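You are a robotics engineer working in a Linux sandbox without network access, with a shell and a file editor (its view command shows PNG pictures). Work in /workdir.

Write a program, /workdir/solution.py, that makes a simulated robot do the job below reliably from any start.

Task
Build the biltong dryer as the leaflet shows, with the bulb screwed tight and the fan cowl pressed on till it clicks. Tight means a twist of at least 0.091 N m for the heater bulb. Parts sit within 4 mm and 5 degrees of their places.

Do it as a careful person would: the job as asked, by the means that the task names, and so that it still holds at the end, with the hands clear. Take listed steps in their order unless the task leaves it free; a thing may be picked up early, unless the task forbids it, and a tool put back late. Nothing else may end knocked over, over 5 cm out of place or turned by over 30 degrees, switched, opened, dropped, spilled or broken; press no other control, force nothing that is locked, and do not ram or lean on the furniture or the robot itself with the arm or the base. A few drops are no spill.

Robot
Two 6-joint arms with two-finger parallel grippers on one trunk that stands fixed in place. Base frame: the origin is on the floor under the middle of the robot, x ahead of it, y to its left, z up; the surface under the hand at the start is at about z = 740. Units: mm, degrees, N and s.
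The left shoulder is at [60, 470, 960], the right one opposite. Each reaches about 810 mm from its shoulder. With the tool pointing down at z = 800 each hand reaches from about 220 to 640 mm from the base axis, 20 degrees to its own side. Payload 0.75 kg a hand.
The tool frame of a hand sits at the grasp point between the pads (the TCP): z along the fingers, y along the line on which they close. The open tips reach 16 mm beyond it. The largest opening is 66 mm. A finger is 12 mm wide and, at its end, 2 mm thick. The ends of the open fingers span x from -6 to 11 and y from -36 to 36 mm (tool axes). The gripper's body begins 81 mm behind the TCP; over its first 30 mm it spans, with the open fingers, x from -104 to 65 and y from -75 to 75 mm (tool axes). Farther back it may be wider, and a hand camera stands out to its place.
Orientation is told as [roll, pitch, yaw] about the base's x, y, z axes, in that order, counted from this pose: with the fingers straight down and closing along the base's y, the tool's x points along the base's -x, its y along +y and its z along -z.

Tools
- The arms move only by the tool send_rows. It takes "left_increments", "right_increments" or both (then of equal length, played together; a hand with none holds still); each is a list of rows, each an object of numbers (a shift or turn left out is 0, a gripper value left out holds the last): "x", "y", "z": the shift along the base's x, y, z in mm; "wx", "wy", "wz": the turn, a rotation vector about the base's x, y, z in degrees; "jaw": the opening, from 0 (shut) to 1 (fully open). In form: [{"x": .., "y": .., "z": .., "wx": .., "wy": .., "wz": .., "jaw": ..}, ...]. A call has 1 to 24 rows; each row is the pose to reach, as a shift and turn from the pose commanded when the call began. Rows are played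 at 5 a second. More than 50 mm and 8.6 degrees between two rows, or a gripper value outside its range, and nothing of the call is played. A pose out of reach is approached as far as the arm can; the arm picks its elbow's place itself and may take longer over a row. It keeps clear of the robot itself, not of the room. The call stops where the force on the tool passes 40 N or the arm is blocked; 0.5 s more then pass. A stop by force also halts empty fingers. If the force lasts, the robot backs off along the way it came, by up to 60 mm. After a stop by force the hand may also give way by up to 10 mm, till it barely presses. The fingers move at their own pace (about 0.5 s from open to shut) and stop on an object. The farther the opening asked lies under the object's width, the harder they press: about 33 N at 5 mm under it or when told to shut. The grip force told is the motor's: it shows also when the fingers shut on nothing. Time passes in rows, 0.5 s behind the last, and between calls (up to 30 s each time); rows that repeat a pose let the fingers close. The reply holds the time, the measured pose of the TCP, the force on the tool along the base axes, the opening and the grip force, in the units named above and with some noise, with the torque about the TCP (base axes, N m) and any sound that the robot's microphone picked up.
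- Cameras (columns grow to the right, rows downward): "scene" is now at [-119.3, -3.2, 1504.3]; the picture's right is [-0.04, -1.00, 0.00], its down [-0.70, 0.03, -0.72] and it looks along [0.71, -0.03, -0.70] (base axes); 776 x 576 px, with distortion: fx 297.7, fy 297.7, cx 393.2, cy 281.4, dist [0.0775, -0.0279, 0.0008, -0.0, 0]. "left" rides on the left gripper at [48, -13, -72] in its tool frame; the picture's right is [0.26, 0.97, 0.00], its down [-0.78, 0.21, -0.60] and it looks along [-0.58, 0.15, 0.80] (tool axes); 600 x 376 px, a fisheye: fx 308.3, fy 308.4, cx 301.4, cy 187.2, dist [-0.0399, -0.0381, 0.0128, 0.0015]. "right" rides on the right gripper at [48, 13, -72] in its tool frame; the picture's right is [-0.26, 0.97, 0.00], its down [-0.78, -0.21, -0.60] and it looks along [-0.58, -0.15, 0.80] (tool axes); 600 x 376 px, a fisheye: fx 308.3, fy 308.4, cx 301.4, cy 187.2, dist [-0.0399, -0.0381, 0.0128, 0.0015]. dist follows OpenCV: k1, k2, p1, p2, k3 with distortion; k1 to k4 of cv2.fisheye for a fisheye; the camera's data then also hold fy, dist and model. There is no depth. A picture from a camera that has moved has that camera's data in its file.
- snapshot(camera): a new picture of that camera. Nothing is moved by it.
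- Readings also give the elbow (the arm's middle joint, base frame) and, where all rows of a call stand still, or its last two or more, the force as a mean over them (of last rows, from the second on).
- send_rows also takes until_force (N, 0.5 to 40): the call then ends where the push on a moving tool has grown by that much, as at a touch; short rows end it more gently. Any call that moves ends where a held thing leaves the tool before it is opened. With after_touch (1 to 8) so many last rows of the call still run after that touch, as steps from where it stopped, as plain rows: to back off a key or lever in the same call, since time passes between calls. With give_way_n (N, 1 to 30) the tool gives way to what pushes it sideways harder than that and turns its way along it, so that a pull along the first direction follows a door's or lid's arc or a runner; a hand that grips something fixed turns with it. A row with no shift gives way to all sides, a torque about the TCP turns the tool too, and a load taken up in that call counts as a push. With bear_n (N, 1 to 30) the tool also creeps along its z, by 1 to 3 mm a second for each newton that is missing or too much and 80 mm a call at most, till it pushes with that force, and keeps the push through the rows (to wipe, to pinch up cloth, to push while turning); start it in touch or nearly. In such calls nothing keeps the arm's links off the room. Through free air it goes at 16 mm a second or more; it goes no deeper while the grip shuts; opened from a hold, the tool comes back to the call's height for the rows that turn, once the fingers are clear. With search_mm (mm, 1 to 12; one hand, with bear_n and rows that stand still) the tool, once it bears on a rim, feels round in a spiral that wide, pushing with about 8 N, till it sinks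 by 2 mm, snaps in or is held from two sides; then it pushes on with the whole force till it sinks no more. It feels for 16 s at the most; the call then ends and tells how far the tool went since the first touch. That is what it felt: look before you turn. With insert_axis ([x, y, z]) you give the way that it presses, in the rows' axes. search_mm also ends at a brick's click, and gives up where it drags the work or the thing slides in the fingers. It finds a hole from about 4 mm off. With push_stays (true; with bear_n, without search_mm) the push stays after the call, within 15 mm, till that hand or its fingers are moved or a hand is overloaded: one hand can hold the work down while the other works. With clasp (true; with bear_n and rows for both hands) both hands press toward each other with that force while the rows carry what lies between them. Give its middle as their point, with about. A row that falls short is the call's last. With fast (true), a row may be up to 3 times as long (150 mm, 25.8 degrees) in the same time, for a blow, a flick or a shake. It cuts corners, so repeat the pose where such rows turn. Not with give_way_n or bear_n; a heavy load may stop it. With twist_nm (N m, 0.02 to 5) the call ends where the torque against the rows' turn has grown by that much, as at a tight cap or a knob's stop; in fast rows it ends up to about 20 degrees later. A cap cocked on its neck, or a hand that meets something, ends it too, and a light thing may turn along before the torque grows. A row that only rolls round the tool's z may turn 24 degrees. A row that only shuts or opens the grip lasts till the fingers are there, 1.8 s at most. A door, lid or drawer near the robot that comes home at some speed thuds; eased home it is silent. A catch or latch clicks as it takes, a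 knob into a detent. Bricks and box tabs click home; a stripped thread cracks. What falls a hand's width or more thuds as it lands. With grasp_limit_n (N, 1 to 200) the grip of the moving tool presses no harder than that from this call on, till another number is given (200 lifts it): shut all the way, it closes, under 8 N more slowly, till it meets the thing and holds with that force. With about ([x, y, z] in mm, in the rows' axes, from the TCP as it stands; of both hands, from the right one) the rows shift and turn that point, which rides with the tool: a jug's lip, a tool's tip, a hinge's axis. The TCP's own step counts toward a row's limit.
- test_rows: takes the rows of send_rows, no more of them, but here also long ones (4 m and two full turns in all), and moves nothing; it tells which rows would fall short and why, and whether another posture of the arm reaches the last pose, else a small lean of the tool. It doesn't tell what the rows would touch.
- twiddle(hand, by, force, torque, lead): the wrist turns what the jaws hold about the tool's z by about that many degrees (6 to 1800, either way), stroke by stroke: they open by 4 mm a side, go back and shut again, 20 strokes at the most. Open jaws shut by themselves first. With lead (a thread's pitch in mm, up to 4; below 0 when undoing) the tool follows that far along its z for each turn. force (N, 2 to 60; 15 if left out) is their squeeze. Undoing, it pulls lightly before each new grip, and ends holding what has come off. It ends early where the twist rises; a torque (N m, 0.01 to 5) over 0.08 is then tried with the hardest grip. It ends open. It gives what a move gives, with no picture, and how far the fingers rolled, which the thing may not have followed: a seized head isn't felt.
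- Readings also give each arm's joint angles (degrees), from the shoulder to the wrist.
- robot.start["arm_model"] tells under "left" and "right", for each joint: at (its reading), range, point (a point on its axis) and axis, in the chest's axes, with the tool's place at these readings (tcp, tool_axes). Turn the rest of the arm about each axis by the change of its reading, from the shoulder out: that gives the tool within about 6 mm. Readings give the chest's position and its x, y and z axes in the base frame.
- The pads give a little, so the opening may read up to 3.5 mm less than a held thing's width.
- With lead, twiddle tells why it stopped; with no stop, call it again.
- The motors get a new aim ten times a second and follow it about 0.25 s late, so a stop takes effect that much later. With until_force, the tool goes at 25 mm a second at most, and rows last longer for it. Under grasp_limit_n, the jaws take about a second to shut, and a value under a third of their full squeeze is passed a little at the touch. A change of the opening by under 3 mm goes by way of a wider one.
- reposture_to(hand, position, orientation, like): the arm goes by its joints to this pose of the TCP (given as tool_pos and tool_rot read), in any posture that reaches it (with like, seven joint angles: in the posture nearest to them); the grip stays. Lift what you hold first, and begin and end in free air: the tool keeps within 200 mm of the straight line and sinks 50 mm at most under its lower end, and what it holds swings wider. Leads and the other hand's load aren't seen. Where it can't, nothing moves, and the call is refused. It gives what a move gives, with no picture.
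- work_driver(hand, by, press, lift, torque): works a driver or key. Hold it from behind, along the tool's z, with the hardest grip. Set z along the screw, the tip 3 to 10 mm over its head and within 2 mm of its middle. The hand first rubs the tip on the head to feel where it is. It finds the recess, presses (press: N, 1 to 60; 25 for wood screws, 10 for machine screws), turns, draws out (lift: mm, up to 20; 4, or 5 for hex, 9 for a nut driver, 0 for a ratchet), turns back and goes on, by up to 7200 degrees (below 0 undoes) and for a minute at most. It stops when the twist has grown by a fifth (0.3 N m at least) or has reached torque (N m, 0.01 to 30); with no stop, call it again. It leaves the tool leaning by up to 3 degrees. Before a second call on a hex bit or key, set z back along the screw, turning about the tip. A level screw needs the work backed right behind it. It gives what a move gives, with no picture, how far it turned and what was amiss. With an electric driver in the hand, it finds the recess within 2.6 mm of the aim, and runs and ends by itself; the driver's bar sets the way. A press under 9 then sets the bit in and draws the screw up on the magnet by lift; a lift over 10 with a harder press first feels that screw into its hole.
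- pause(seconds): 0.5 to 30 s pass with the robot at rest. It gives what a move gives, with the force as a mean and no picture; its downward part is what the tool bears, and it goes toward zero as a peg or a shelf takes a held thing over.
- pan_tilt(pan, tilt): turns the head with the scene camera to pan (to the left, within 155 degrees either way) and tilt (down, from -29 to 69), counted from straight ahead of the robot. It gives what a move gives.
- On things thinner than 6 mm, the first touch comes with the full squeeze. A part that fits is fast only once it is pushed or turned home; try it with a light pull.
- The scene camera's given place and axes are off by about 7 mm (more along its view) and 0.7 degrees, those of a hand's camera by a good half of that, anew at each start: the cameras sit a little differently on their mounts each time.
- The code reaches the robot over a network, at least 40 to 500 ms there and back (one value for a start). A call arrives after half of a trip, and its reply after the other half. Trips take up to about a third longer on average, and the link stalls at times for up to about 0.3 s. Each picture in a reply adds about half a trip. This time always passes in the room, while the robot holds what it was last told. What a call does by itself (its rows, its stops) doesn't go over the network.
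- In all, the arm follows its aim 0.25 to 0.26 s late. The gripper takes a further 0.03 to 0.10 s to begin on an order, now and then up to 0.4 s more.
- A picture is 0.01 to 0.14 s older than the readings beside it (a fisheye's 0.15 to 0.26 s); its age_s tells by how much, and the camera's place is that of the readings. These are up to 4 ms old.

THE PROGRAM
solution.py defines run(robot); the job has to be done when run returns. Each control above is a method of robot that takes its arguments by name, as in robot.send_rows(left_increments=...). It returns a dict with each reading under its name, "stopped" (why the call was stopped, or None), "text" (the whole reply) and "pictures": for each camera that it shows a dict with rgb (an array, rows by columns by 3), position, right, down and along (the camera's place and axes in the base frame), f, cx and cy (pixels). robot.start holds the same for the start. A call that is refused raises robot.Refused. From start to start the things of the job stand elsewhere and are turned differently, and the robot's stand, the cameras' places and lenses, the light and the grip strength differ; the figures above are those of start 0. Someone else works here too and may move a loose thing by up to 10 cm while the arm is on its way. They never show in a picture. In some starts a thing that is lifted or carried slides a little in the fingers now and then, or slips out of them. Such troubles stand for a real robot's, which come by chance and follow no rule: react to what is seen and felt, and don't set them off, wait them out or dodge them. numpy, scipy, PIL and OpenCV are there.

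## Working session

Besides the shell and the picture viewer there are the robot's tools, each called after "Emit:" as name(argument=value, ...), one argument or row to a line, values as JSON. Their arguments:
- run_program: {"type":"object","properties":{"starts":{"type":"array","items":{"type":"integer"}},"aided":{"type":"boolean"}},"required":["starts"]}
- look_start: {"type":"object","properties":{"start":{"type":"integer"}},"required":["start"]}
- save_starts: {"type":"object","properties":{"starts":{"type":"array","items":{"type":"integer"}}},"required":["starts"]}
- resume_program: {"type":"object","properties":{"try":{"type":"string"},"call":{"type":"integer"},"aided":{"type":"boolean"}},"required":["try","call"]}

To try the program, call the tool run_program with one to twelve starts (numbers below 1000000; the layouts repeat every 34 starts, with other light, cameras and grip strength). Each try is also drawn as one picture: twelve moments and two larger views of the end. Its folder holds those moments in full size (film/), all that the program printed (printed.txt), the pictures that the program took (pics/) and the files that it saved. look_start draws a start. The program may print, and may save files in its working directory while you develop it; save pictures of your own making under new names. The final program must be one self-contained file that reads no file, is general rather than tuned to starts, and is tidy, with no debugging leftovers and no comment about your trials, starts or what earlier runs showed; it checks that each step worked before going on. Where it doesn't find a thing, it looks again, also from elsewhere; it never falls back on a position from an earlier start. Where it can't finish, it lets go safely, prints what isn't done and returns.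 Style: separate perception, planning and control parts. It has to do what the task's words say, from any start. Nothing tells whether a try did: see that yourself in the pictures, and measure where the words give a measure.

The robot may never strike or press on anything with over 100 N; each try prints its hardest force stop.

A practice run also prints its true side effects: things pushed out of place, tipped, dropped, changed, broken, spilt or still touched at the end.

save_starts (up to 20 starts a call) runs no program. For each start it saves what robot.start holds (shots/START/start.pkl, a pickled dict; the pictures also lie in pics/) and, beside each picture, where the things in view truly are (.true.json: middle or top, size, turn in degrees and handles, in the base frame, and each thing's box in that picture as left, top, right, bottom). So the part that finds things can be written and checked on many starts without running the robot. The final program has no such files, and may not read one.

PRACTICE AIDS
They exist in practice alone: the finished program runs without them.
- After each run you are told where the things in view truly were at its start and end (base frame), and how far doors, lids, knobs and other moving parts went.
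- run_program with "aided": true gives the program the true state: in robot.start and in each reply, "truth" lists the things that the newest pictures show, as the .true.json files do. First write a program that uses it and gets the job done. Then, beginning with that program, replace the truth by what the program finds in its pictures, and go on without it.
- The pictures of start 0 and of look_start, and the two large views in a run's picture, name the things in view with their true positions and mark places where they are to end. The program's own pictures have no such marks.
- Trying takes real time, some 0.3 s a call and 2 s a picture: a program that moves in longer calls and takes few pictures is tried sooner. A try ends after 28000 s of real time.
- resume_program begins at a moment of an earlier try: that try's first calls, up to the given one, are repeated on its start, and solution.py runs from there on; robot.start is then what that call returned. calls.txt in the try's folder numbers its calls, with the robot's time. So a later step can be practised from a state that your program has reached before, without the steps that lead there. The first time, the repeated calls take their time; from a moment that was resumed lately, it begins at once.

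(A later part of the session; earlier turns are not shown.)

Emit:
run_program(
  starts=[243,239,242,244,246,255,262,263,265,267,268,269],
)

```text
start 243: the program ran to its end; ended at 2684 s after 1105 calls; force stops 3, the hardest at 40 N; side effects: bd end0 on the floor; picture: runs/050_start243/film.png
truly, at the start (base frame, mm): dryer base middle [654.0, 195.0, 765.0], turned 175.0 degrees; corner post middle [551.0, -85.0, 845.0], turned -78.0 degrees; corner post middle [563.0, -144.0, 845.0], turned -78.0 degrees; corner post middle [576.0, -202.0, 845.0], turned -78.0 degrees; corner post middle [589.0, -261.0, 845.0], turned -78.0 degrees; notched pane middle [565.0, 411.0, 837.0], turned -66.0 degrees; mesh panel middle [492.0, 379.0, 837.0], turned -66.0 degrees; notched pane middle [602.0, 427.0, 837.0], turned -66.0 degrees; mesh panel middle [528.0, 395.0, 837.0], turned -66.0 degrees; hanging rod middle [404.0, 133.0, 745.0], turned 148.0 degrees; hanging rod middle [422.0, 22.0, 745.0], turned -133.0 degrees; hanging rod middle [239.0, -384.0, 745.0], turned 99.0 degrees; bulb shield middle [386.0, -298.0, 773.0], turned 4.0 degrees; drip dish middle [526.0, 5.0, 749.0], turned 71.0 degrees; drip dish middle [491.0, -364.0, 749.0], turned 15.0 degrees; dryer lid middle [326.0, 400.0, 754.0], turned -98.0 degrees
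truly, at the end (base frame, mm): dryer base middle [383.0, 134.0, 765.0], turned 180.0 degrees; corner post middle [474.0, 188.0, 843.0], turned -90.0 degrees; corner post middle [293.0, 189.0, 843.0], turned 180.0 degrees; corner post middle [473.0, 78.0, 843.0], turned -90.0 degrees; corner post middle [293.0, 79.0, 843.0], turned 0.0 degrees; notched pane middle [566.0, 411.0, 837.0], turned -67.0 degrees; mesh panel middle [159.0, 263.0, 2.0], turned 22.0 degrees; notched pane middle [602.0, 427.0, 837.0], turned -67.0 degrees; mesh panel middle [473.0, 134.0, 855.0], turned -90.0 degrees; hanging rod middle [425.0, 594.0, 745.0], turned 134.0 degrees; hanging rod middle [517.0, 638.0, 745.0], turned -46.0 degrees; hanging rod middle [239.0, -384.0, 745.0], turned 99.0 degrees; bulb shield middle [383.0, 134.0, 805.0], turned 9.0 degrees; drip dish middle [438.0, 135.0, 777.0], turned 0.0 degrees; drip dish middle [329.0, 134.0, 777.0], turned 0.0 degrees; dryer lid middle [326.0, 400.0, 754.0], turned -98.0 degrees
Trouble: the rod isn't where it was
Trouble: the right arm was stopped on its way
Trouble: the mesh panel slipped out of the fingers
Trouble: the mesh panel isn't where it was
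Trouble: the mesh panel is nowhere to be seen
Trouble: the mesh panel isn't where it was
Trouble: the mesh panel is nowhere to be seen
Trouble: the mesh panel is nowhere to be seen
Trouble: the mesh panel is nowhere to be seen
Trouble: the mesh panel is nowhere to be seen
Trouble: the mesh panel is nowhere to be seen
Trouble: the mesh panel is nowhere to be seen
Stopped, as the mesh panel is nowhere to be seen. Not done: 1 x mesh panel, 2 x notched pane, 3 x rod, 1 x lid, 1 x fan, 1 x cowl, the cowl's click

start 239: the program ran to its end; ended at 856 s after 327 calls; force stops 0; side effects: none; picture: runs/050_start239/film.png
truly, at the start (base frame, mm): dryer base middle [681.0, 255.0, 765.0], turned 139.0 degrees; corner post middle [522.0, -3.0, 845.0], turned -85.0 degrees; corner post middle [527.0, -63.0, 845.0], turned -85.0 degrees; corner post middle [532.0, -123.0, 845.0], turned -85.0 degrees; corner post middle [537.0, -183.0, 845.0], turned -85.0 degrees; notched pane middle [578.0, 529.0, 837.0], turned -70.0 degrees; mesh panel middle [503.0, 501.0, 837.0], turned -70.0 degrees; notched pane middle [616.0, 542.0, 837.0], turned -70.0 degrees; mesh panel middle [541.0, 515.0, 837.0], turned -70.0 degrees; hanging rod middle [563.0, -249.0, 745.0], turned 8.0 degrees; hanging rod middle [385.0, 115.0, 745.0], turned -64.0 degrees; hanging rod middle [441.0, 9.0, 762.0], turned -91.0 degrees; bulb shield middle [483.0, -320.0, 773.0], turned 105.0 degrees; drip dish middle [420.0, 196.0, 749.0], turned -41.0 degrees; drip dish middle [295.0, -85.0, 749.0], turned -13.0 degrees; dryer lid middle [349.0, 385.0, 754.0], turned -99.0 degrees
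truly, at the end (base frame, mm): dryer base middle [375.0, 146.0, 765.0], turned -173.0 degrees; corner post middle [522.0, -3.0, 845.0], turned -85.0 degrees; corner post middle [527.0, -63.0, 845.0], turned -85.0 degrees; corner post middle [532.0, -123.0, 845.0], turned -85.0 degrees; corner post middle [537.0, -183.0, 845.0], turned -85.0 degrees; notched pane middle [578.0, 529.0, 837.0], turned -70.0 degrees; mesh panel middle [503.0, 501.0, 837.0], turned -70.0 degrees; notched pane middle [616.0, 542.0, 837.0], turned -70.0 degrees; mesh panel middle [541.0, 515.0, 837.0], turned -70.0 degrees; hanging rod middle [563.0, -249.0, 745.0], turned 8.0 degrees; hanging rod middle [355.0, 698.0, 745.0], turned 14.0 degrees; hanging rod middle [654.0, 397.0, 745.0], turned 29.0 degrees; bulb shield middle [483.0, -320.0, 773.0], turned 105.0 degrees; drip dish middle [293.0, 618.0, 749.0], turned 15.0 degrees; drip dish middle [295.0, -85.0, 749.0], turned -13.0 degrees; dryer lid middle [297.0, 408.0, 754.0], turned -124.0 degrees
Trouble: the base doesn't follow the hand
Trouble: the base slipped out of the fingers
Trouble: the bulb isn't where it was
Trouble: the bulb can't be taken anywhere
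Trouble: the bulb can't be taken anywhere
Trouble: the bulb can't be taken anywhere
Trouble: the bulb can't be taken anywhere
Trouble: the bulb can't be taken anywhere
Trouble: the bulb can't be taken anywhere
Stopped, as the bulb can't be taken anywhere. Not done: 1 x bulb, 2 x dish, 1 x shield, 4 x post, 2 x mesh panel, 2 x notched pane, 3 x rod, 1 x lid, 1 x fan, 1 x cowl, tightening the bulb, the cowl's click

start 242: the program ran to its end; ended at 1853 s after 877 calls; force stops 0; side effects: none; picture: runs/050_start242/film.png
truly, at the start (base frame, mm): dryer base middle [541.0, 18.0, 765.0], turned 4.0 degrees; corner post middle [569.0, -189.0, 845.0], turned -99.0 degrees; corner post middle [559.0, -249.0, 845.0], turned -99.0 degrees; corner post middle [550.0, -308.0, 845.0], turned -99.0 degrees; corner post middle [540.0, -367.0, 845.0], turned -99.0 degrees; notched pane middle [535.0, 323.0, 837.0], turned -96.0 degrees; mesh panel middle [456.0, 332.0, 837.0], turned -96.0 degrees; notched pane middle [575.0, 319.0, 837.0], turned -96.0 degrees; mesh panel middle [495.0, 327.0, 837.0], turned -96.0 degrees; hanging rod middle [328.0, -230.0, 745.0], turned -75.0 degrees; hanging rod middle [641.0, -200.0, 745.0], turned 94.0 degrees; hanging rod middle [324.0, -373.0, 763.0], turned 92.0 degrees; bulb shield middle [289.0, -510.0, 773.0], turned 177.0 degrees; drip dish middle [320.0, 88.0, 749.0], turned -66.0 degrees; drip dish middle [302.0, -349.0, 749.0], turned -3.0 degrees; dryer lid middle [330.0, 311.0, 754.0], turned -91.0 degrees
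truly, at the end (base frame, mm): dryer base middle [373.0, 87.0, 765.0], turned -12.0 degrees; corner post middle [297.0, 159.0, 843.0], turned -12.0 degrees; corner post middle [450.0, 15.0, 843.0], turned -102.0 degrees; corner post middle [274.0, 51.0, 843.0], turned -12.0 degrees; corner post middle [473.0, 122.0, 843.0], turned -102.0 degrees; notched pane middle [363.0, 33.0, 855.0], turned 168.0 degrees; mesh panel middle [462.0, 69.0, 855.0], turned -102.0 degrees; notched pane middle [386.0, 141.0, 855.0], turned -12.0 degrees; mesh panel middle [285.0, 106.0, 855.0], turned -102.0 degrees; bulb shield middle [374.0, 87.0, 805.0], turned -73.0 degrees; drip dish middle [427.0, 75.0, 777.0], turned -12.0 degrees; drip dish middle [321.0, 99.0, 777.0], turned -12.0 degrees; dryer lid middle [374.0, 87.0, 944.0], turned 168.0 degrees; dryer fan middle [373.0, 86.0, 959.0], turned 168.0 degrees; fan cowl middle [374.0, 87.0, 962.0], turned 78.0 degrees; panel stand middle [525.0, 324.0, 762.0], turned -96.0 degrees
The dryer is built.

start 244: the program ran to its end; ended at 1844 s after 864 calls; force stops 0; side effects: none; picture: runs/050_start244/film.png
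truly, at the start (base frame, mm): dryer base middle [433.0, 130.0, 765.0], turned -89.0 degrees; corner post middle [564.0, -95.0, 845.0], turned -78.0 degrees; corner post middle [577.0, -154.0, 845.0], turned -78.0 degrees; corner post middle [589.0, -213.0, 845.0], turned -78.0 degrees; corner post middle [602.0, -271.0, 845.0], turned -78.0 degrees; notched pane middle [528.0, 417.0, 837.0], turned -83.0 degrees; mesh panel middle [448.0, 407.0, 837.0], turned -83.0 degrees; notched pane middle [567.0, 422.0, 837.0], turned -83.0 degrees; mesh panel middle [488.0, 412.0, 837.0], turned -83.0 degrees; hanging rod middle [306.0, -278.0, 745.0], turned 69.0 degrees; hanging rod middle [256.0, -73.0, 763.0], turned 125.0 degrees; hanging rod middle [596.0, 137.0, 745.0], turned -158.0 degrees; bulb shield middle [507.0, -434.0, 773.0], turned 170.0 degrees; drip dish middle [252.0, -85.0, 749.0], turned -12.0 degrees; drip dish middle [292.0, -195.0, 749.0], turned 0.0 degrees; dryer lid middle [321.0, 421.0, 754.0], turned -87.0 degrees
truly, at the end (base frame, mm): dryer base middle [348.0, 104.0, 765.0], turned -95.0 degrees; corner post middle [301.0, 199.0, 843.0], turned -95.0 degrees; corner post middle [285.0, 19.0, 843.0], turned -95.0 degrees; corner post middle [394.0, 9.0, 843.0], turned -5.0 degrees; notched pane middle [293.0, 110.0, 855.0], turned -95.0 degrees; mesh panel middle [340.0, 15.0, 855.0], turned 175.0 degrees; mesh panel middle [356.0, 193.0, 855.0], turned 175.0 degrees; bulb shield middle [348.0, 105.0, 805.0], turned -151.0 degrees; drip dish middle [352.0, 157.0, 777.0], turned 85.0 degrees; drip dish middle [342.0, 50.0, 777.0], turned 85.0 degrees; dryer lid middle [347.0, 104.0, 943.0], turned -95.0 degrees; dryer fan middle [347.0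, 103.0, 958.0], turned -95.0 degrees; fan cowl middle [347.0, 104.0, 962.0], turned 175.0 degrees; panel stand middle [508.0, 414.0, 762.0], turned -83.0 degrees
The dryer is built.

start 246: the program ran to its end; ended at 1948 s after 912 calls; force stops 0; side effects: none; picture: runs/050_start246/film.png
truly, at the start (base frame, mm): dryer base middle [566.0, 123.0, 765.0], turned 3.0 degrees; corner post middle [563.0, -135.0, 845.0], turned -102.0 degrees; corner post middle [550.0, -194.0, 845.0], turned -102.0 degrees; corner post middle [538.0, -253.0, 845.0], turned -102.0 degrees; corner post middle [525.0, -311.0, 845.0], turned -102.0 degrees; notched pane middle [579.0, 353.0, 837.0], turned -76.0 degrees; mesh panel middle [502.0, 333.0, 837.0], turned -76.0 degrees; notched pane middle [618.0, 363.0, 837.0], turned -76.0 degrees; mesh panel middle [540.0, 343.0, 837.0], turned -76.0 degrees; hanging rod middle [330.0, 178.0, 745.0], turned -61.0 degrees; hanging rod middle [335.0, -164.0, 745.0], turned 98.0 degrees; hanging rod middle [579.0, -22.0, 745.0], turned 153.0 degrees; bulb shield middle [345.0, -370.0, 773.0], turned 65.0 degrees; drip dish middle [386.0, 14.0, 749.0], turned 117.0 degrees; drip dish middle [286.0, -186.0, 749.0], turned -7.0 degrees; dryer lid middle [366.0, 422.0, 754.0], turned -91.0 degrees
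truly, at the end (base frame, mm): dryer base middle [353.0, 71.0, 765.0], turned 7.0 degrees; corner post middle [449.0, 27.0, 843.0], turned -83.0 degrees; corner post middle [257.0, 115.0, 843.0], turned -83.0 degrees; corner post middle [270.0, 5.0, 843.0], turned -83.0 degrees; corner post middle [436.0, 135.0, 843.0], turned -83.0 degrees; notched pane middle [346.0, 125.0, 855.0], turned 7.0 degrees; mesh panel middle [264.0, 60.0, 855.0], turned -83.0 degrees; notched pane middle [360.0, 16.0, 855.0], turned 7.0 degrees; mesh panel middle [442.0, 82.0, 855.0], turned -83.0 degrees; bulb shield middle [353.0, 71.0, 805.0], turned 73.0 degrees; drip dish middle [406.0, 78.0, 777.0], turned 7.0 degrees; drip dish middle [299.0, 65.0, 777.0], turned 7.0 degrees; dryer lid middle [352.0, 71.0, 944.0], turned -173.0 degrees; dryer fan middle [352.0, 70.0, 959.0], turned -83.0 degrees; fan cowl middle [352.0, 71.0, 962.0], turned -83.0 degrees; panel stand middle [560.0, 348.0, 762.0], turned -76.0 degrees
Trouble: the base slipped out of the fingers
The dryer is built.

start 255: the program ran to its end; ended at 1785 s after 801 calls; force stops 0; side effects: none; picture: runs/050_start255/film.png
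truly, at the start (base frame, mm): dryer base middle [366.0, 118.0, 765.0], turned 85.0 degrees; corner post middle [543.0, -68.0, 845.0], turned -92.0 degrees; corner post middle [541.0, -128.0, 845.0], turned -92.0 degrees; corner post middle [539.0, -188.0, 845.0], turned -92.0 degrees; corner post middle [537.0, -248.0, 845.0], turned -92.0 degrees; notched pane middle [486.0, 472.0, 837.0], turned -103.0 degrees; mesh panel middle [409.0, 491.0, 837.0], turned -103.0 degrees; notched pane middle [525.0, 463.0, 837.0], turned -103.0 degrees; mesh panel middle [447.0, 482.0, 837.0], turned -103.0 degrees; hanging rod middle [412.0, -312.0, 745.0], turned -9.0 degrees; hanging rod middle [281.0, -249.0, 745.0], turned 98.0 degrees; hanging rod middle [608.0, 161.0, 745.0], turned -158.0 degrees; bulb shield middle [517.0, 49.0, 773.0], turned -107.0 degrees; drip dish middle [210.0, -78.0, 749.0], turned 21.0 degrees; drip dish middle [260.0, -386.0, 749.0], turned -149.0 degrees; dryer lid middle [266.0, 424.0, 754.0], turned -89.0 degrees
truly, at the end (base frame, mm): dryer base middle [356.0, 125.0, 765.0], turned 90.0 degrees; corner post middle [301.0, 35.0, 843.0], turned -89.0 degrees; corner post middle [411.0, 35.0, 843.0], turned -90.0 degrees; corner post middle [300.0, 215.0, 843.0], turned -90.0 degrees; mesh panel middle [356.0, 215.0, 855.0], turned -180.0 degrees; notched pane middle [301.0, 123.0, 855.0], turned -90.0 degrees; mesh panel middle [357.0, 35.0, 855.0], turned 180.0 degrees; bulb shield middle [356.0, 125.0, 805.0], turned -136.0 degrees; drip dish middle [356.0, 179.0, 777.0], turned 90.0 degrees; drip dish middle [356.0, 70.0, 777.0], turned 90.0 degrees; dryer lid middle [356.0, 123.0, 943.0], turned 90.0 degrees; dryer fan middle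 [356.0, 124.0, 958.0], turned 90.0 degrees; fan cowl middle [356.0, 123.0, 962.0], turned 90.0 degrees; panel stand middle [467.0, 477.0, 762.0], turned -103.0 degrees
Trouble: the post slipped out of the fingers
Trouble: the cowl isn't where it was
The dryer is built.

start 262: the program ran to its end; ended at 1799 s after 825 calls; force stops 0; side effects: none; picture: runs/050_start262/film.png
truly, at the start (base frame, mm): dryer base middle [631.0, 170.0, 765.0], turned -168.0 degrees; corner post middle [523.0, -44.0, 845.0], turned -89.0 degrees; corner post middle [525.0, -104.0, 845.0], turned -89.0 degrees; corner post middle [526.0, -164.0, 845.0], turned -89.0 degrees; corner post middle [528.0, -224.0, 845.0], turned -89.0 degrees; notched pane middle [525.0, 390.0, 837.0], turned -90.0 degrees; mesh panel middle [445.0, 390.0, 837.0], turned -90.0 degrees; notched pane middle [565.0, 390.0, 837.0], turned -90.0 degrees; mesh panel middle [485.0, 390.0, 837.0], turned -90.0 degrees; hanging rod middle [243.0, -28.0, 745.0], turned -88.0 degrees; hanging rod middle [636.0, -212.0, 745.0], turned -110.0 degrees; hanging rod middle [581.0, -369.0, 745.0], turned 141.0 degrees; bulb shield middle [346.0, -304.0, 773.0], turned -134.0 degrees; drip dish middle [295.0, -80.0, 749.0], turned 0.0 degrees; drip dish middle [272.0, -196.0, 749.0], turned 6.0 degrees; dryer lid middle [302.0, 346.0, 754.0], turned 91.0 degrees
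truly, at the end (base frame, mm): dryer base middle [350.0, 121.0, 765.0], turned 173.0 degrees; corner post middle [268.0, 186.0, 843.0], turned -97.0 degrees; corner post middle [255.0, 77.0, 843.0], turned -7.0 degrees; corner post middle [433.0, 56.0, 843.0], turned -97.0 degrees; corner post middle [446.0, 165.0, 843.0], turned -97.0 degrees; notched pane middle [344.0, 66.0, 855.0], turned 173.0 degrees; mesh panel middle [261.0, 132.0, 855.0], turned -97.0 degrees; notched pane middle [357.0, 176.0, 855.0], turned 173.0 degrees; mesh panel middle [440.0, 110.0, 855.0], turned -97.0 degrees; bulb shield middle [351.0, 121.0, 805.0], turned -142.0 degrees; drip dish middle [405.0, 114.0, 777.0], turned -7.0 degrees; drip dish middle [297.0, 128.0, 777.0], turned 173.0 degrees; dryer lid middle [352.0, 122.0, 943.0], turned -7.0 degrees; dryer fan middle [352.0, 122.0, 958.0], turned 173.0 degrees; fan cowl middle [352.0, 122.0, 962.0], turned -97.0 degrees; panel stand middle [505.0, 390.0, 762.0], turned -90.0 degrees
Trouble: the base isn't where it was
The dryer is built.

start 263: the program ran to its end; ended at 1992 s after 891 calls; force stops 0; side effects: none; picture: runs/050_start263/film.png
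truly, at the start (base frame, mm): dryer base middle [399.0, 130.0, 765.0], turned -87.0 degrees; corner post middle [485.0, -50.0, 845.0], turned -90.0 degrees; corner post middle [485.0, -110.0, 845.0], turned -90.0 degrees; corner post middle [485.0, -170.0, 845.0], turned -90.0 degrees; corner post middle [485.0, -230.0, 845.0], turned -90.0 degrees; notched pane middle [528.0, 436.0, 837.0], turned -114.0 degrees; mesh panel middle [455.0, 469.0, 837.0], turned -114.0 degrees; notched pane middle [565.0, 420.0, 837.0], turned -114.0 degrees; mesh panel middle [492.0, 453.0, 837.0], turned -114.0 degrees; hanging rod middle [584.0, -179.0, 745.0], turned -63.0 degrees; hanging rod middle [538.0, 117.0, 745.0], turned 110.0 degrees; hanging rod middle [209.0, -15.0, 745.0], turned -97.0 degrees; bulb shield middle [391.0, -332.0, 773.0], turned -137.0 degrees; drip dish middle [240.0, 257.0, 749.0], turned -113.0 degrees; drip dish middle [223.0, -145.0, 749.0], turned 90.0 degrees; dryer lid middle [269.0, 443.0, 754.0], turned -82.0 degrees
truly, at the end (base frame, mm): dryer base middle [378.0, 171.0, 765.0], turned -92.0 degrees; corner post middle [326.0, 262.0, 843.0], turned -92.0 degrees; corner post middle [320.0, 83.0, 843.0], turned -92.0 degrees; corner post middle [430.0, 78.0, 843.0], turned -92.0 degrees; mesh panel middle [381.0, 261.0, 855.0], turned 178.0 degrees; notched pane middle [323.0, 172.0, 855.0], turned -92.0 degrees; mesh panel middle [375.0, 81.0, 855.0], turned 177.0 degrees; bulb shield middle [378.0, 169.0, 805.0], turned -138.0 degrees; drip dish middle [375.0, 116.0, 777.0], turned 88.0 degrees; drip dish middle [381.0, 224.0, 777.0], turned 88.0 degrees; dryer lid middle [377.0, 169.0, 944.0], turned -92.0 degrees; dryer fan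 middle [377.0, 169.0, 959.0], turned -92.0 degrees; fan cowl middle [377.0, 169.0, 962.0], turned -92.0 degrees; panel stand middle [510.0, 445.0, 762.0], turned -114.0 degrees
Trouble: the left arm was stopped on its way
Trouble: the left arm was stopped on its way
Trouble: the left arm was stopped on its way
Trouble: the left arm was stopped on its way
The dryer is built.

start 265: the program ran to its end; ended at 1841 s after 846 calls; force stops 0; side effects: none; picture: runs/050_start265/film.png
truly, at the start (base frame, mm): dryer base middle [505.0, 110.0, 765.0], turned 166.0 degrees; corner post middle [527.0, -83.0, 845.0], turned -85.0 degrees; corner post middle [533.0, -143.0, 845.0], turned -85.0 degrees; corner post middle [539.0, -202.0, 845.0], turned -85.0 degrees; corner post middle [544.0, -262.0, 845.0], turned -85.0 degrees; notched pane middle [575.0, 381.0, 837.0], turned -75.0 degrees; mesh panel middle [498.0, 361.0, 837.0], turned -75.0 degrees; notched pane middle [614.0, 391.0, 837.0], turned -75.0 degrees; mesh panel middle [537.0, 371.0, 837.0], turned -75.0 degrees; hanging rod middle [392.0, -237.0, 751.0], turned 51.0 degrees; hanging rod middle [224.0, -48.0, 745.0], turned 99.0 degrees; hanging rod middle [279.0, -115.0, 763.0], turned -95.0 degrees; bulb shield middle [274.0, -370.0, 773.0], turned 152.0 degrees; drip dish middle [260.0, 34.0, 749.0], turned 99.0 degrees; drip dish middle [263.0, -126.0, 749.0], turned 2.0 degrees; dryer lid middle [315.0, 378.0, 754.0], turned 101.0 degrees
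truly, at the end (base frame, mm): dryer base middle [380.0, 169.0, 765.0], turned 179.0 degrees; corner post middle [289.0, 117.0, 843.0], turned -1.0 degrees; corner post middle [291.0, 227.0, 843.0], turned -91.0 degrees; corner post middle [469.0, 112.0, 843.0], turned -91.0 degrees; notched pane middle [382.0, 225.0, 855.0], turned 179.0 degrees; mesh panel middle [290.0, 171.0, 855.0], turned -91.0 degrees; notched pane middle [380.0, 114.0, 855.0], turned -1.0 degrees; bulb shield middle [380.0, 171.0, 805.0], turned 135.0 degrees; drip dish middle [326.0, 170.0, 777.0], turned 179.0 degrees; drip dish middle [434.0, 169.0, 777.0], turned -2.0 degrees; dryer lid middle [379.0, 170.0, 944.0], turned -1.0 degrees; dryer fan middle [378.0, 171.0, 959.0], turned 90.0 degrees; fan cowl middle [379.0, 170.0, 962.0], turned 179.0 degrees; panel stand middle [564.0, 379.0, 762.0], turned -75.0 degrees
The dryer is built.

start 267: the program ran to its end; ended at 2236 s after 851 calls; force stops 0; side effects: none; picture: runs/050_start267/film.png
truly, at the start (base frame, mm): dryer base middle [560.0, 216.0, 765.0], turned 0.0 degrees; corner post middle [540.0, -65.0, 845.0], turned -90.0 degrees; corner post middle [540.0, -125.0, 845.0], turned -90.0 degrees; corner post middle [540.0, -185.0, 845.0], turned -90.0 degrees; corner post middle [540.0, -245.0, 845.0], turned -90.0 degrees; notched pane middle [490.0, 465.0, 837.0], turned -106.0 degrees; mesh panel middle [413.0, 487.0, 837.0], turned -106.0 degrees; notched pane middle [529.0, 454.0, 837.0], turned -106.0 degrees; mesh panel middle [452.0, 476.0, 837.0], turned -106.0 degrees; hanging rod middle [327.0, -312.0, 745.0], turned 81.0 degrees; hanging rod middle [540.0, 33.0, 745.0],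 turned 22.0 degrees; hanging rod middle [276.0, 74.0, 745.0], turned 100.0 degrees; bulb shield middle [426.0, -345.0, 773.0], turned -167.0 degrees; drip dish middle [369.0, 141.0, 749.0], turned 170.0 degrees; drip dish middle [225.0, -157.0, 749.0], turned 64.0 degrees; dryer lid middle [272.0, 428.0, 754.0], turned -95.0 degrees
truly, at the end (base frame, mm): dryer base middle [318.0, 113.0, 765.0], turned 91.0 degrees; corner post middle [375.0, 25.0, 843.0], turned -89.0 degrees; corner post middle [265.0, 21.0, 843.0], turned -89.0 degrees; corner post middle [261.0, 202.0, 843.0], turned -89.0 degrees; mesh panel middle [316.0, 203.0, 855.0], turned -179.0 degrees; notched pane middle [263.0, 112.0, 855.0], turned -89.0 degrees; mesh panel middle [320.0, 23.0, 855.0], turned -178.0 degrees; bulb shield middle [319.0, 114.0, 805.0], turned -149.0 degrees; drip dish middle [316.0, 168.0, 777.0], turned 91.0 degrees; drip dish middle [319.0, 58.0, 777.0], turned -89.0 degrees; dryer lid middle [317.0, 113.0, 944.0], turned -89.0 degrees; dryer fan middle [317.0, 112.0, 959.0], turned 1.0 degrees; fan cowl middle [317.0, 113.0, 962.0], turned -89.0 degrees; panel stand middle [471.0, 470.0, 762.0], turned -106.0 degrees
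Trouble: the base isn't where it was
The dryer is built.

start 268: the program ran to its end; ended at 1884 s after 804 calls; force stops 0; side effects: none; picture: runs/050_start268/film.png
truly, at the start (base frame, mm): dryer base middle [423.0, 178.0, 765.0], turned -93.0 degrees; corner post middle [524.0, -52.0, 845.0], turned -84.0 degrees; corner post middle [529.0, -112.0, 845.0], turned -84.0 degrees; corner post middle [535.0, -171.0, 845.0], turned -84.0 degrees; corner post middle [541.0, -231.0, 845.0], turned -84.0 degrees; notched pane middle [568.0, 448.0, 837.0], turned -74.0 degrees; mesh panel middle [491.0, 426.0, 837.0], turned -74.0 degrees; notched pane middle [607.0, 458.0, 837.0], turned -74.0 degrees; mesh panel middle [530.0, 437.0, 837.0], turned -74.0 degrees; hanging rod middle [364.0, -278.0, 745.0], turned 169.0 degrees; hanging rod middle [371.0, -70.0, 755.0], turned -3.0 degrees; hanging rod middle [656.0, 112.0, 745.0], turned 117.0 degrees; bulb shield middle [533.0, -322.0, 773.0], turned -3.0 degrees; drip dish middle [292.0, -8.0, 749.0], turned -13.0 degrees; drip dish middle [391.0, -368.0, 749.0], turned 175.0 degrees; dryer lid middle [308.0, 447.0, 754.0], turned -97.0 degrees
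truly, at the end (base frame, mm): dryer base middle [382.0, 155.0, 765.0], turned -98.0 degrees; corner post middle [340.0, 253.0, 843.0], turned -98.0 degrees; corner post middle [314.0, 75.0, 843.0], turned -8.0 degrees; corner post middle [423.0, 58.0, 843.0], turned -98.0 degrees; notched pane middle [328.0, 162.0, 855.0], turned -98.0 degrees; mesh panel middle [370.0, 67.0, 855.0], turned 171.0 degrees; mesh panel middle [396.0, 244.0, 855.0], turned 172.0 degrees; bulb shield middle [381.0, 155.0, 805.0], turned 5.0 degrees; drip dish middle [390.0, 208.0, 777.0], turned -98.0 degrees; drip dish middle [374.0, 103.0, 777.0], turned 82.0 degrees; dryer lid middle [383.0, 155.0, 944.0], turned -98.0 degrees; dryer fan middle [383.0, 155.0, 959.0], turned 172.0 degrees; fan cowl middle [383.0, 155.0, 962.0], turned 81.0 degrees; panel stand middle [549.0, 442.0, 762.0], turned -74.0 degrees
The dryer is built.

start 269: the program ran to its end; ended at 1865 s after 850 calls; force stops 0; side effects: none; picture: runs/050_start269/film.png
truly, at the start (base frame, mm): dryer base middle [509.0, 149.0, 765.0], turned 80.0 degrees; corner post middle [563.0, -83.0, 845.0], turned -100.0 degrees; corner post middle [552.0, -142.0, 845.0], turned -100.0 degrees; corner post middle [542.0, -202.0, 845.0], turned -100.0 degrees; corner post middle [532.0, -261.0, 845.0], turned -100.0 degrees; notched pane middle [560.0, 390.0, 837.0], turned -122.0 degrees; mesh panel middle [492.0, 432.0, 837.0], turned -122.0 degrees; notched pane middle [594.0, 369.0, 837.0], turned -122.0 degrees; mesh panel middle [526.0, 411.0, 837.0], turned -122.0 degrees; hanging rod middle [371.0, -98.0, 762.0], turned -101.0 degrees; hanging rod middle [277.0, -70.0, 761.0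], turned 94.0 degrees; hanging rod middle [533.0, -341.0, 745.0], turned 172.0 degrees; bulb shield middle [390.0, -433.0, 773.0], turned -164.0 degrees; drip dish middle [283.0, -97.0, 749.0], turned 10.0 degrees; drip dish middle [285.0, -200.0, 749.0], turned 0.0 degrees; dryer lid middle [305.0, 346.0, 754.0], turned -94.0 degrees
truly, at the end (base frame, mm): dryer base middle [362.0, 93.0, 765.0], turned -1.0 degrees; corner post middle [451.0, 37.0, 843.0], turned -91.0 degrees; corner post middle [273.0, 149.0, 843.0], turned -91.0 degrees; corner post middle [272.0, 39.0, 843.0], turned -91.0 degrees; corner post middle [452.0, 147.0, 843.0], turned -91.0 degrees; notched pane middle [364.0, 148.0, 855.0], turned 179.0 degrees; mesh panel middle [452.0, 91.0, 855.0], turned -91.0 degrees; notched pane middle [362.0, 38.0, 855.0], turned 179.0 degrees; mesh panel middle [272.0, 94.0, 855.0], turned -91.0 degrees; hanging rod middle [363.0, 97.0, 931.0], turned -91.0 degrees; hanging rod middle [413.0, 93.0, 931.0], turned 89.0 degrees; hanging rod middle [313.0, 97.0, 931.0], turned 89.0 degrees; bulb shield middle [363.0, 94.0, 805.0], turned -148.0 degrees; drip dish middle [417.0, 93.0, 777.0], turned -1.0 degrees; drip dish middle [307.0, 95.0, 777.0], turned -1.0 degrees; dryer lid middle [447.0, 337.0, 771.0], turned 46.0 degrees
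Trouble: the rod isn't where it was
Trouble: the lid slipped out of the fingers
Trouble: the fingers missed the lid
Trouble: the fingers missed the lid
Trouble: the fingers missed the lid
Trouble: the fingers missed the lid
Trouble: the fingers missed the lid
Trouble: the fingers missed the lid
Stopped, as the fingers missed the lid. Not done: 1 x lid, 1 x fan, 1 x cowl, the cowl's click
```

```bash
cd /workdir; ls runs | grep '^050'; cat runs/050_start269/printed.txt; echo ---; cat runs/050_start239/printed.txt; echo ---; cat runs/050_start243/printed.txt; ls runs/050_start269 runs/050_start269/film; wc -l solution.py
```

```text
050_start239
050_start242
050_start243
050_start244
050_start246
050_start255
050_start262
050_start263
050_start265
050_start267
050_start268
050_start269
Trouble: the rod isn't where it was
Trouble: the lid slipped out of the fingers
Trouble: the fingers missed the lid
Trouble: the fingers missed the lid
Trouble: the fingers missed the lid
Trouble: the fingers missed the lid
Trouble: the fingers missed the lid
Trouble: the fingers missed the lid
Stopped, as the fingers missed the lid. Not done: 1 x lid, 1 x fan, 1 x cowl, the cowl's click
---
Trouble: the base doesn't follow the hand
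Trouble: the base slipped out of the fingers
Trouble: the bulb isn't where it was
Trouble: the bulb can't be taken anywhere
Trouble: the bulb can't be taken anywhere
Trouble: the bulb can't be taken anywhere
Trouble: the bulb can't be taken anywhere
Trouble: the bulb can't be taken anywhere
Trouble: the bulb can't be taken anywhere
Stopped, as the bulb can't be taken anywhere. Not done: 1 x bulb, 2 x dish, 1 x shield, 4 x post, 2 x mesh panel, 2 x notched pane, 3 x rod, 1 x lid, 1 x fan, 1 x cowl, tightening the bulb, the cowl's click
---
Trouble: the rod isn't where it was
Trouble: the right arm was stopped on its way
Trouble: the mesh panel slipped out of the fingers
Trouble: the mesh panel isn't where it was
Trouble: the mesh panel is nowhere to be seen
Trouble: the mesh panel isn't where it was
Trouble: the mesh panel is nowhere to be seen
Trouble: the mesh panel is nowhere to be seen
Trouble: the mesh panel is nowhere to be seen
Trouble: the mesh panel is nowhere to be seen
Trouble: the mesh panel is nowhere to be seen
Trouble: the mesh panel is nowhere to be seen
Stopped, as the mesh panel is nowhere to be seen. Not done: 1 x mesh panel, 2 x notched pane, 3 x rod, 1 x lid, 1 x fan, 1 x cowl, the cowl's click
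runs/050_start269:
calls.txt
film
film.png
pics
printed.txt
solution.py

runs/050_start269/film:
00_0s.png
01_48s.png
02_125s.png
03_221s.png
04_355s.png
05_551s.png
06_810s.png
07_1008s.png
08_1247s.png
09_1528s.png
10_1698s.png
11_1865s.png
2699 solution.py
```

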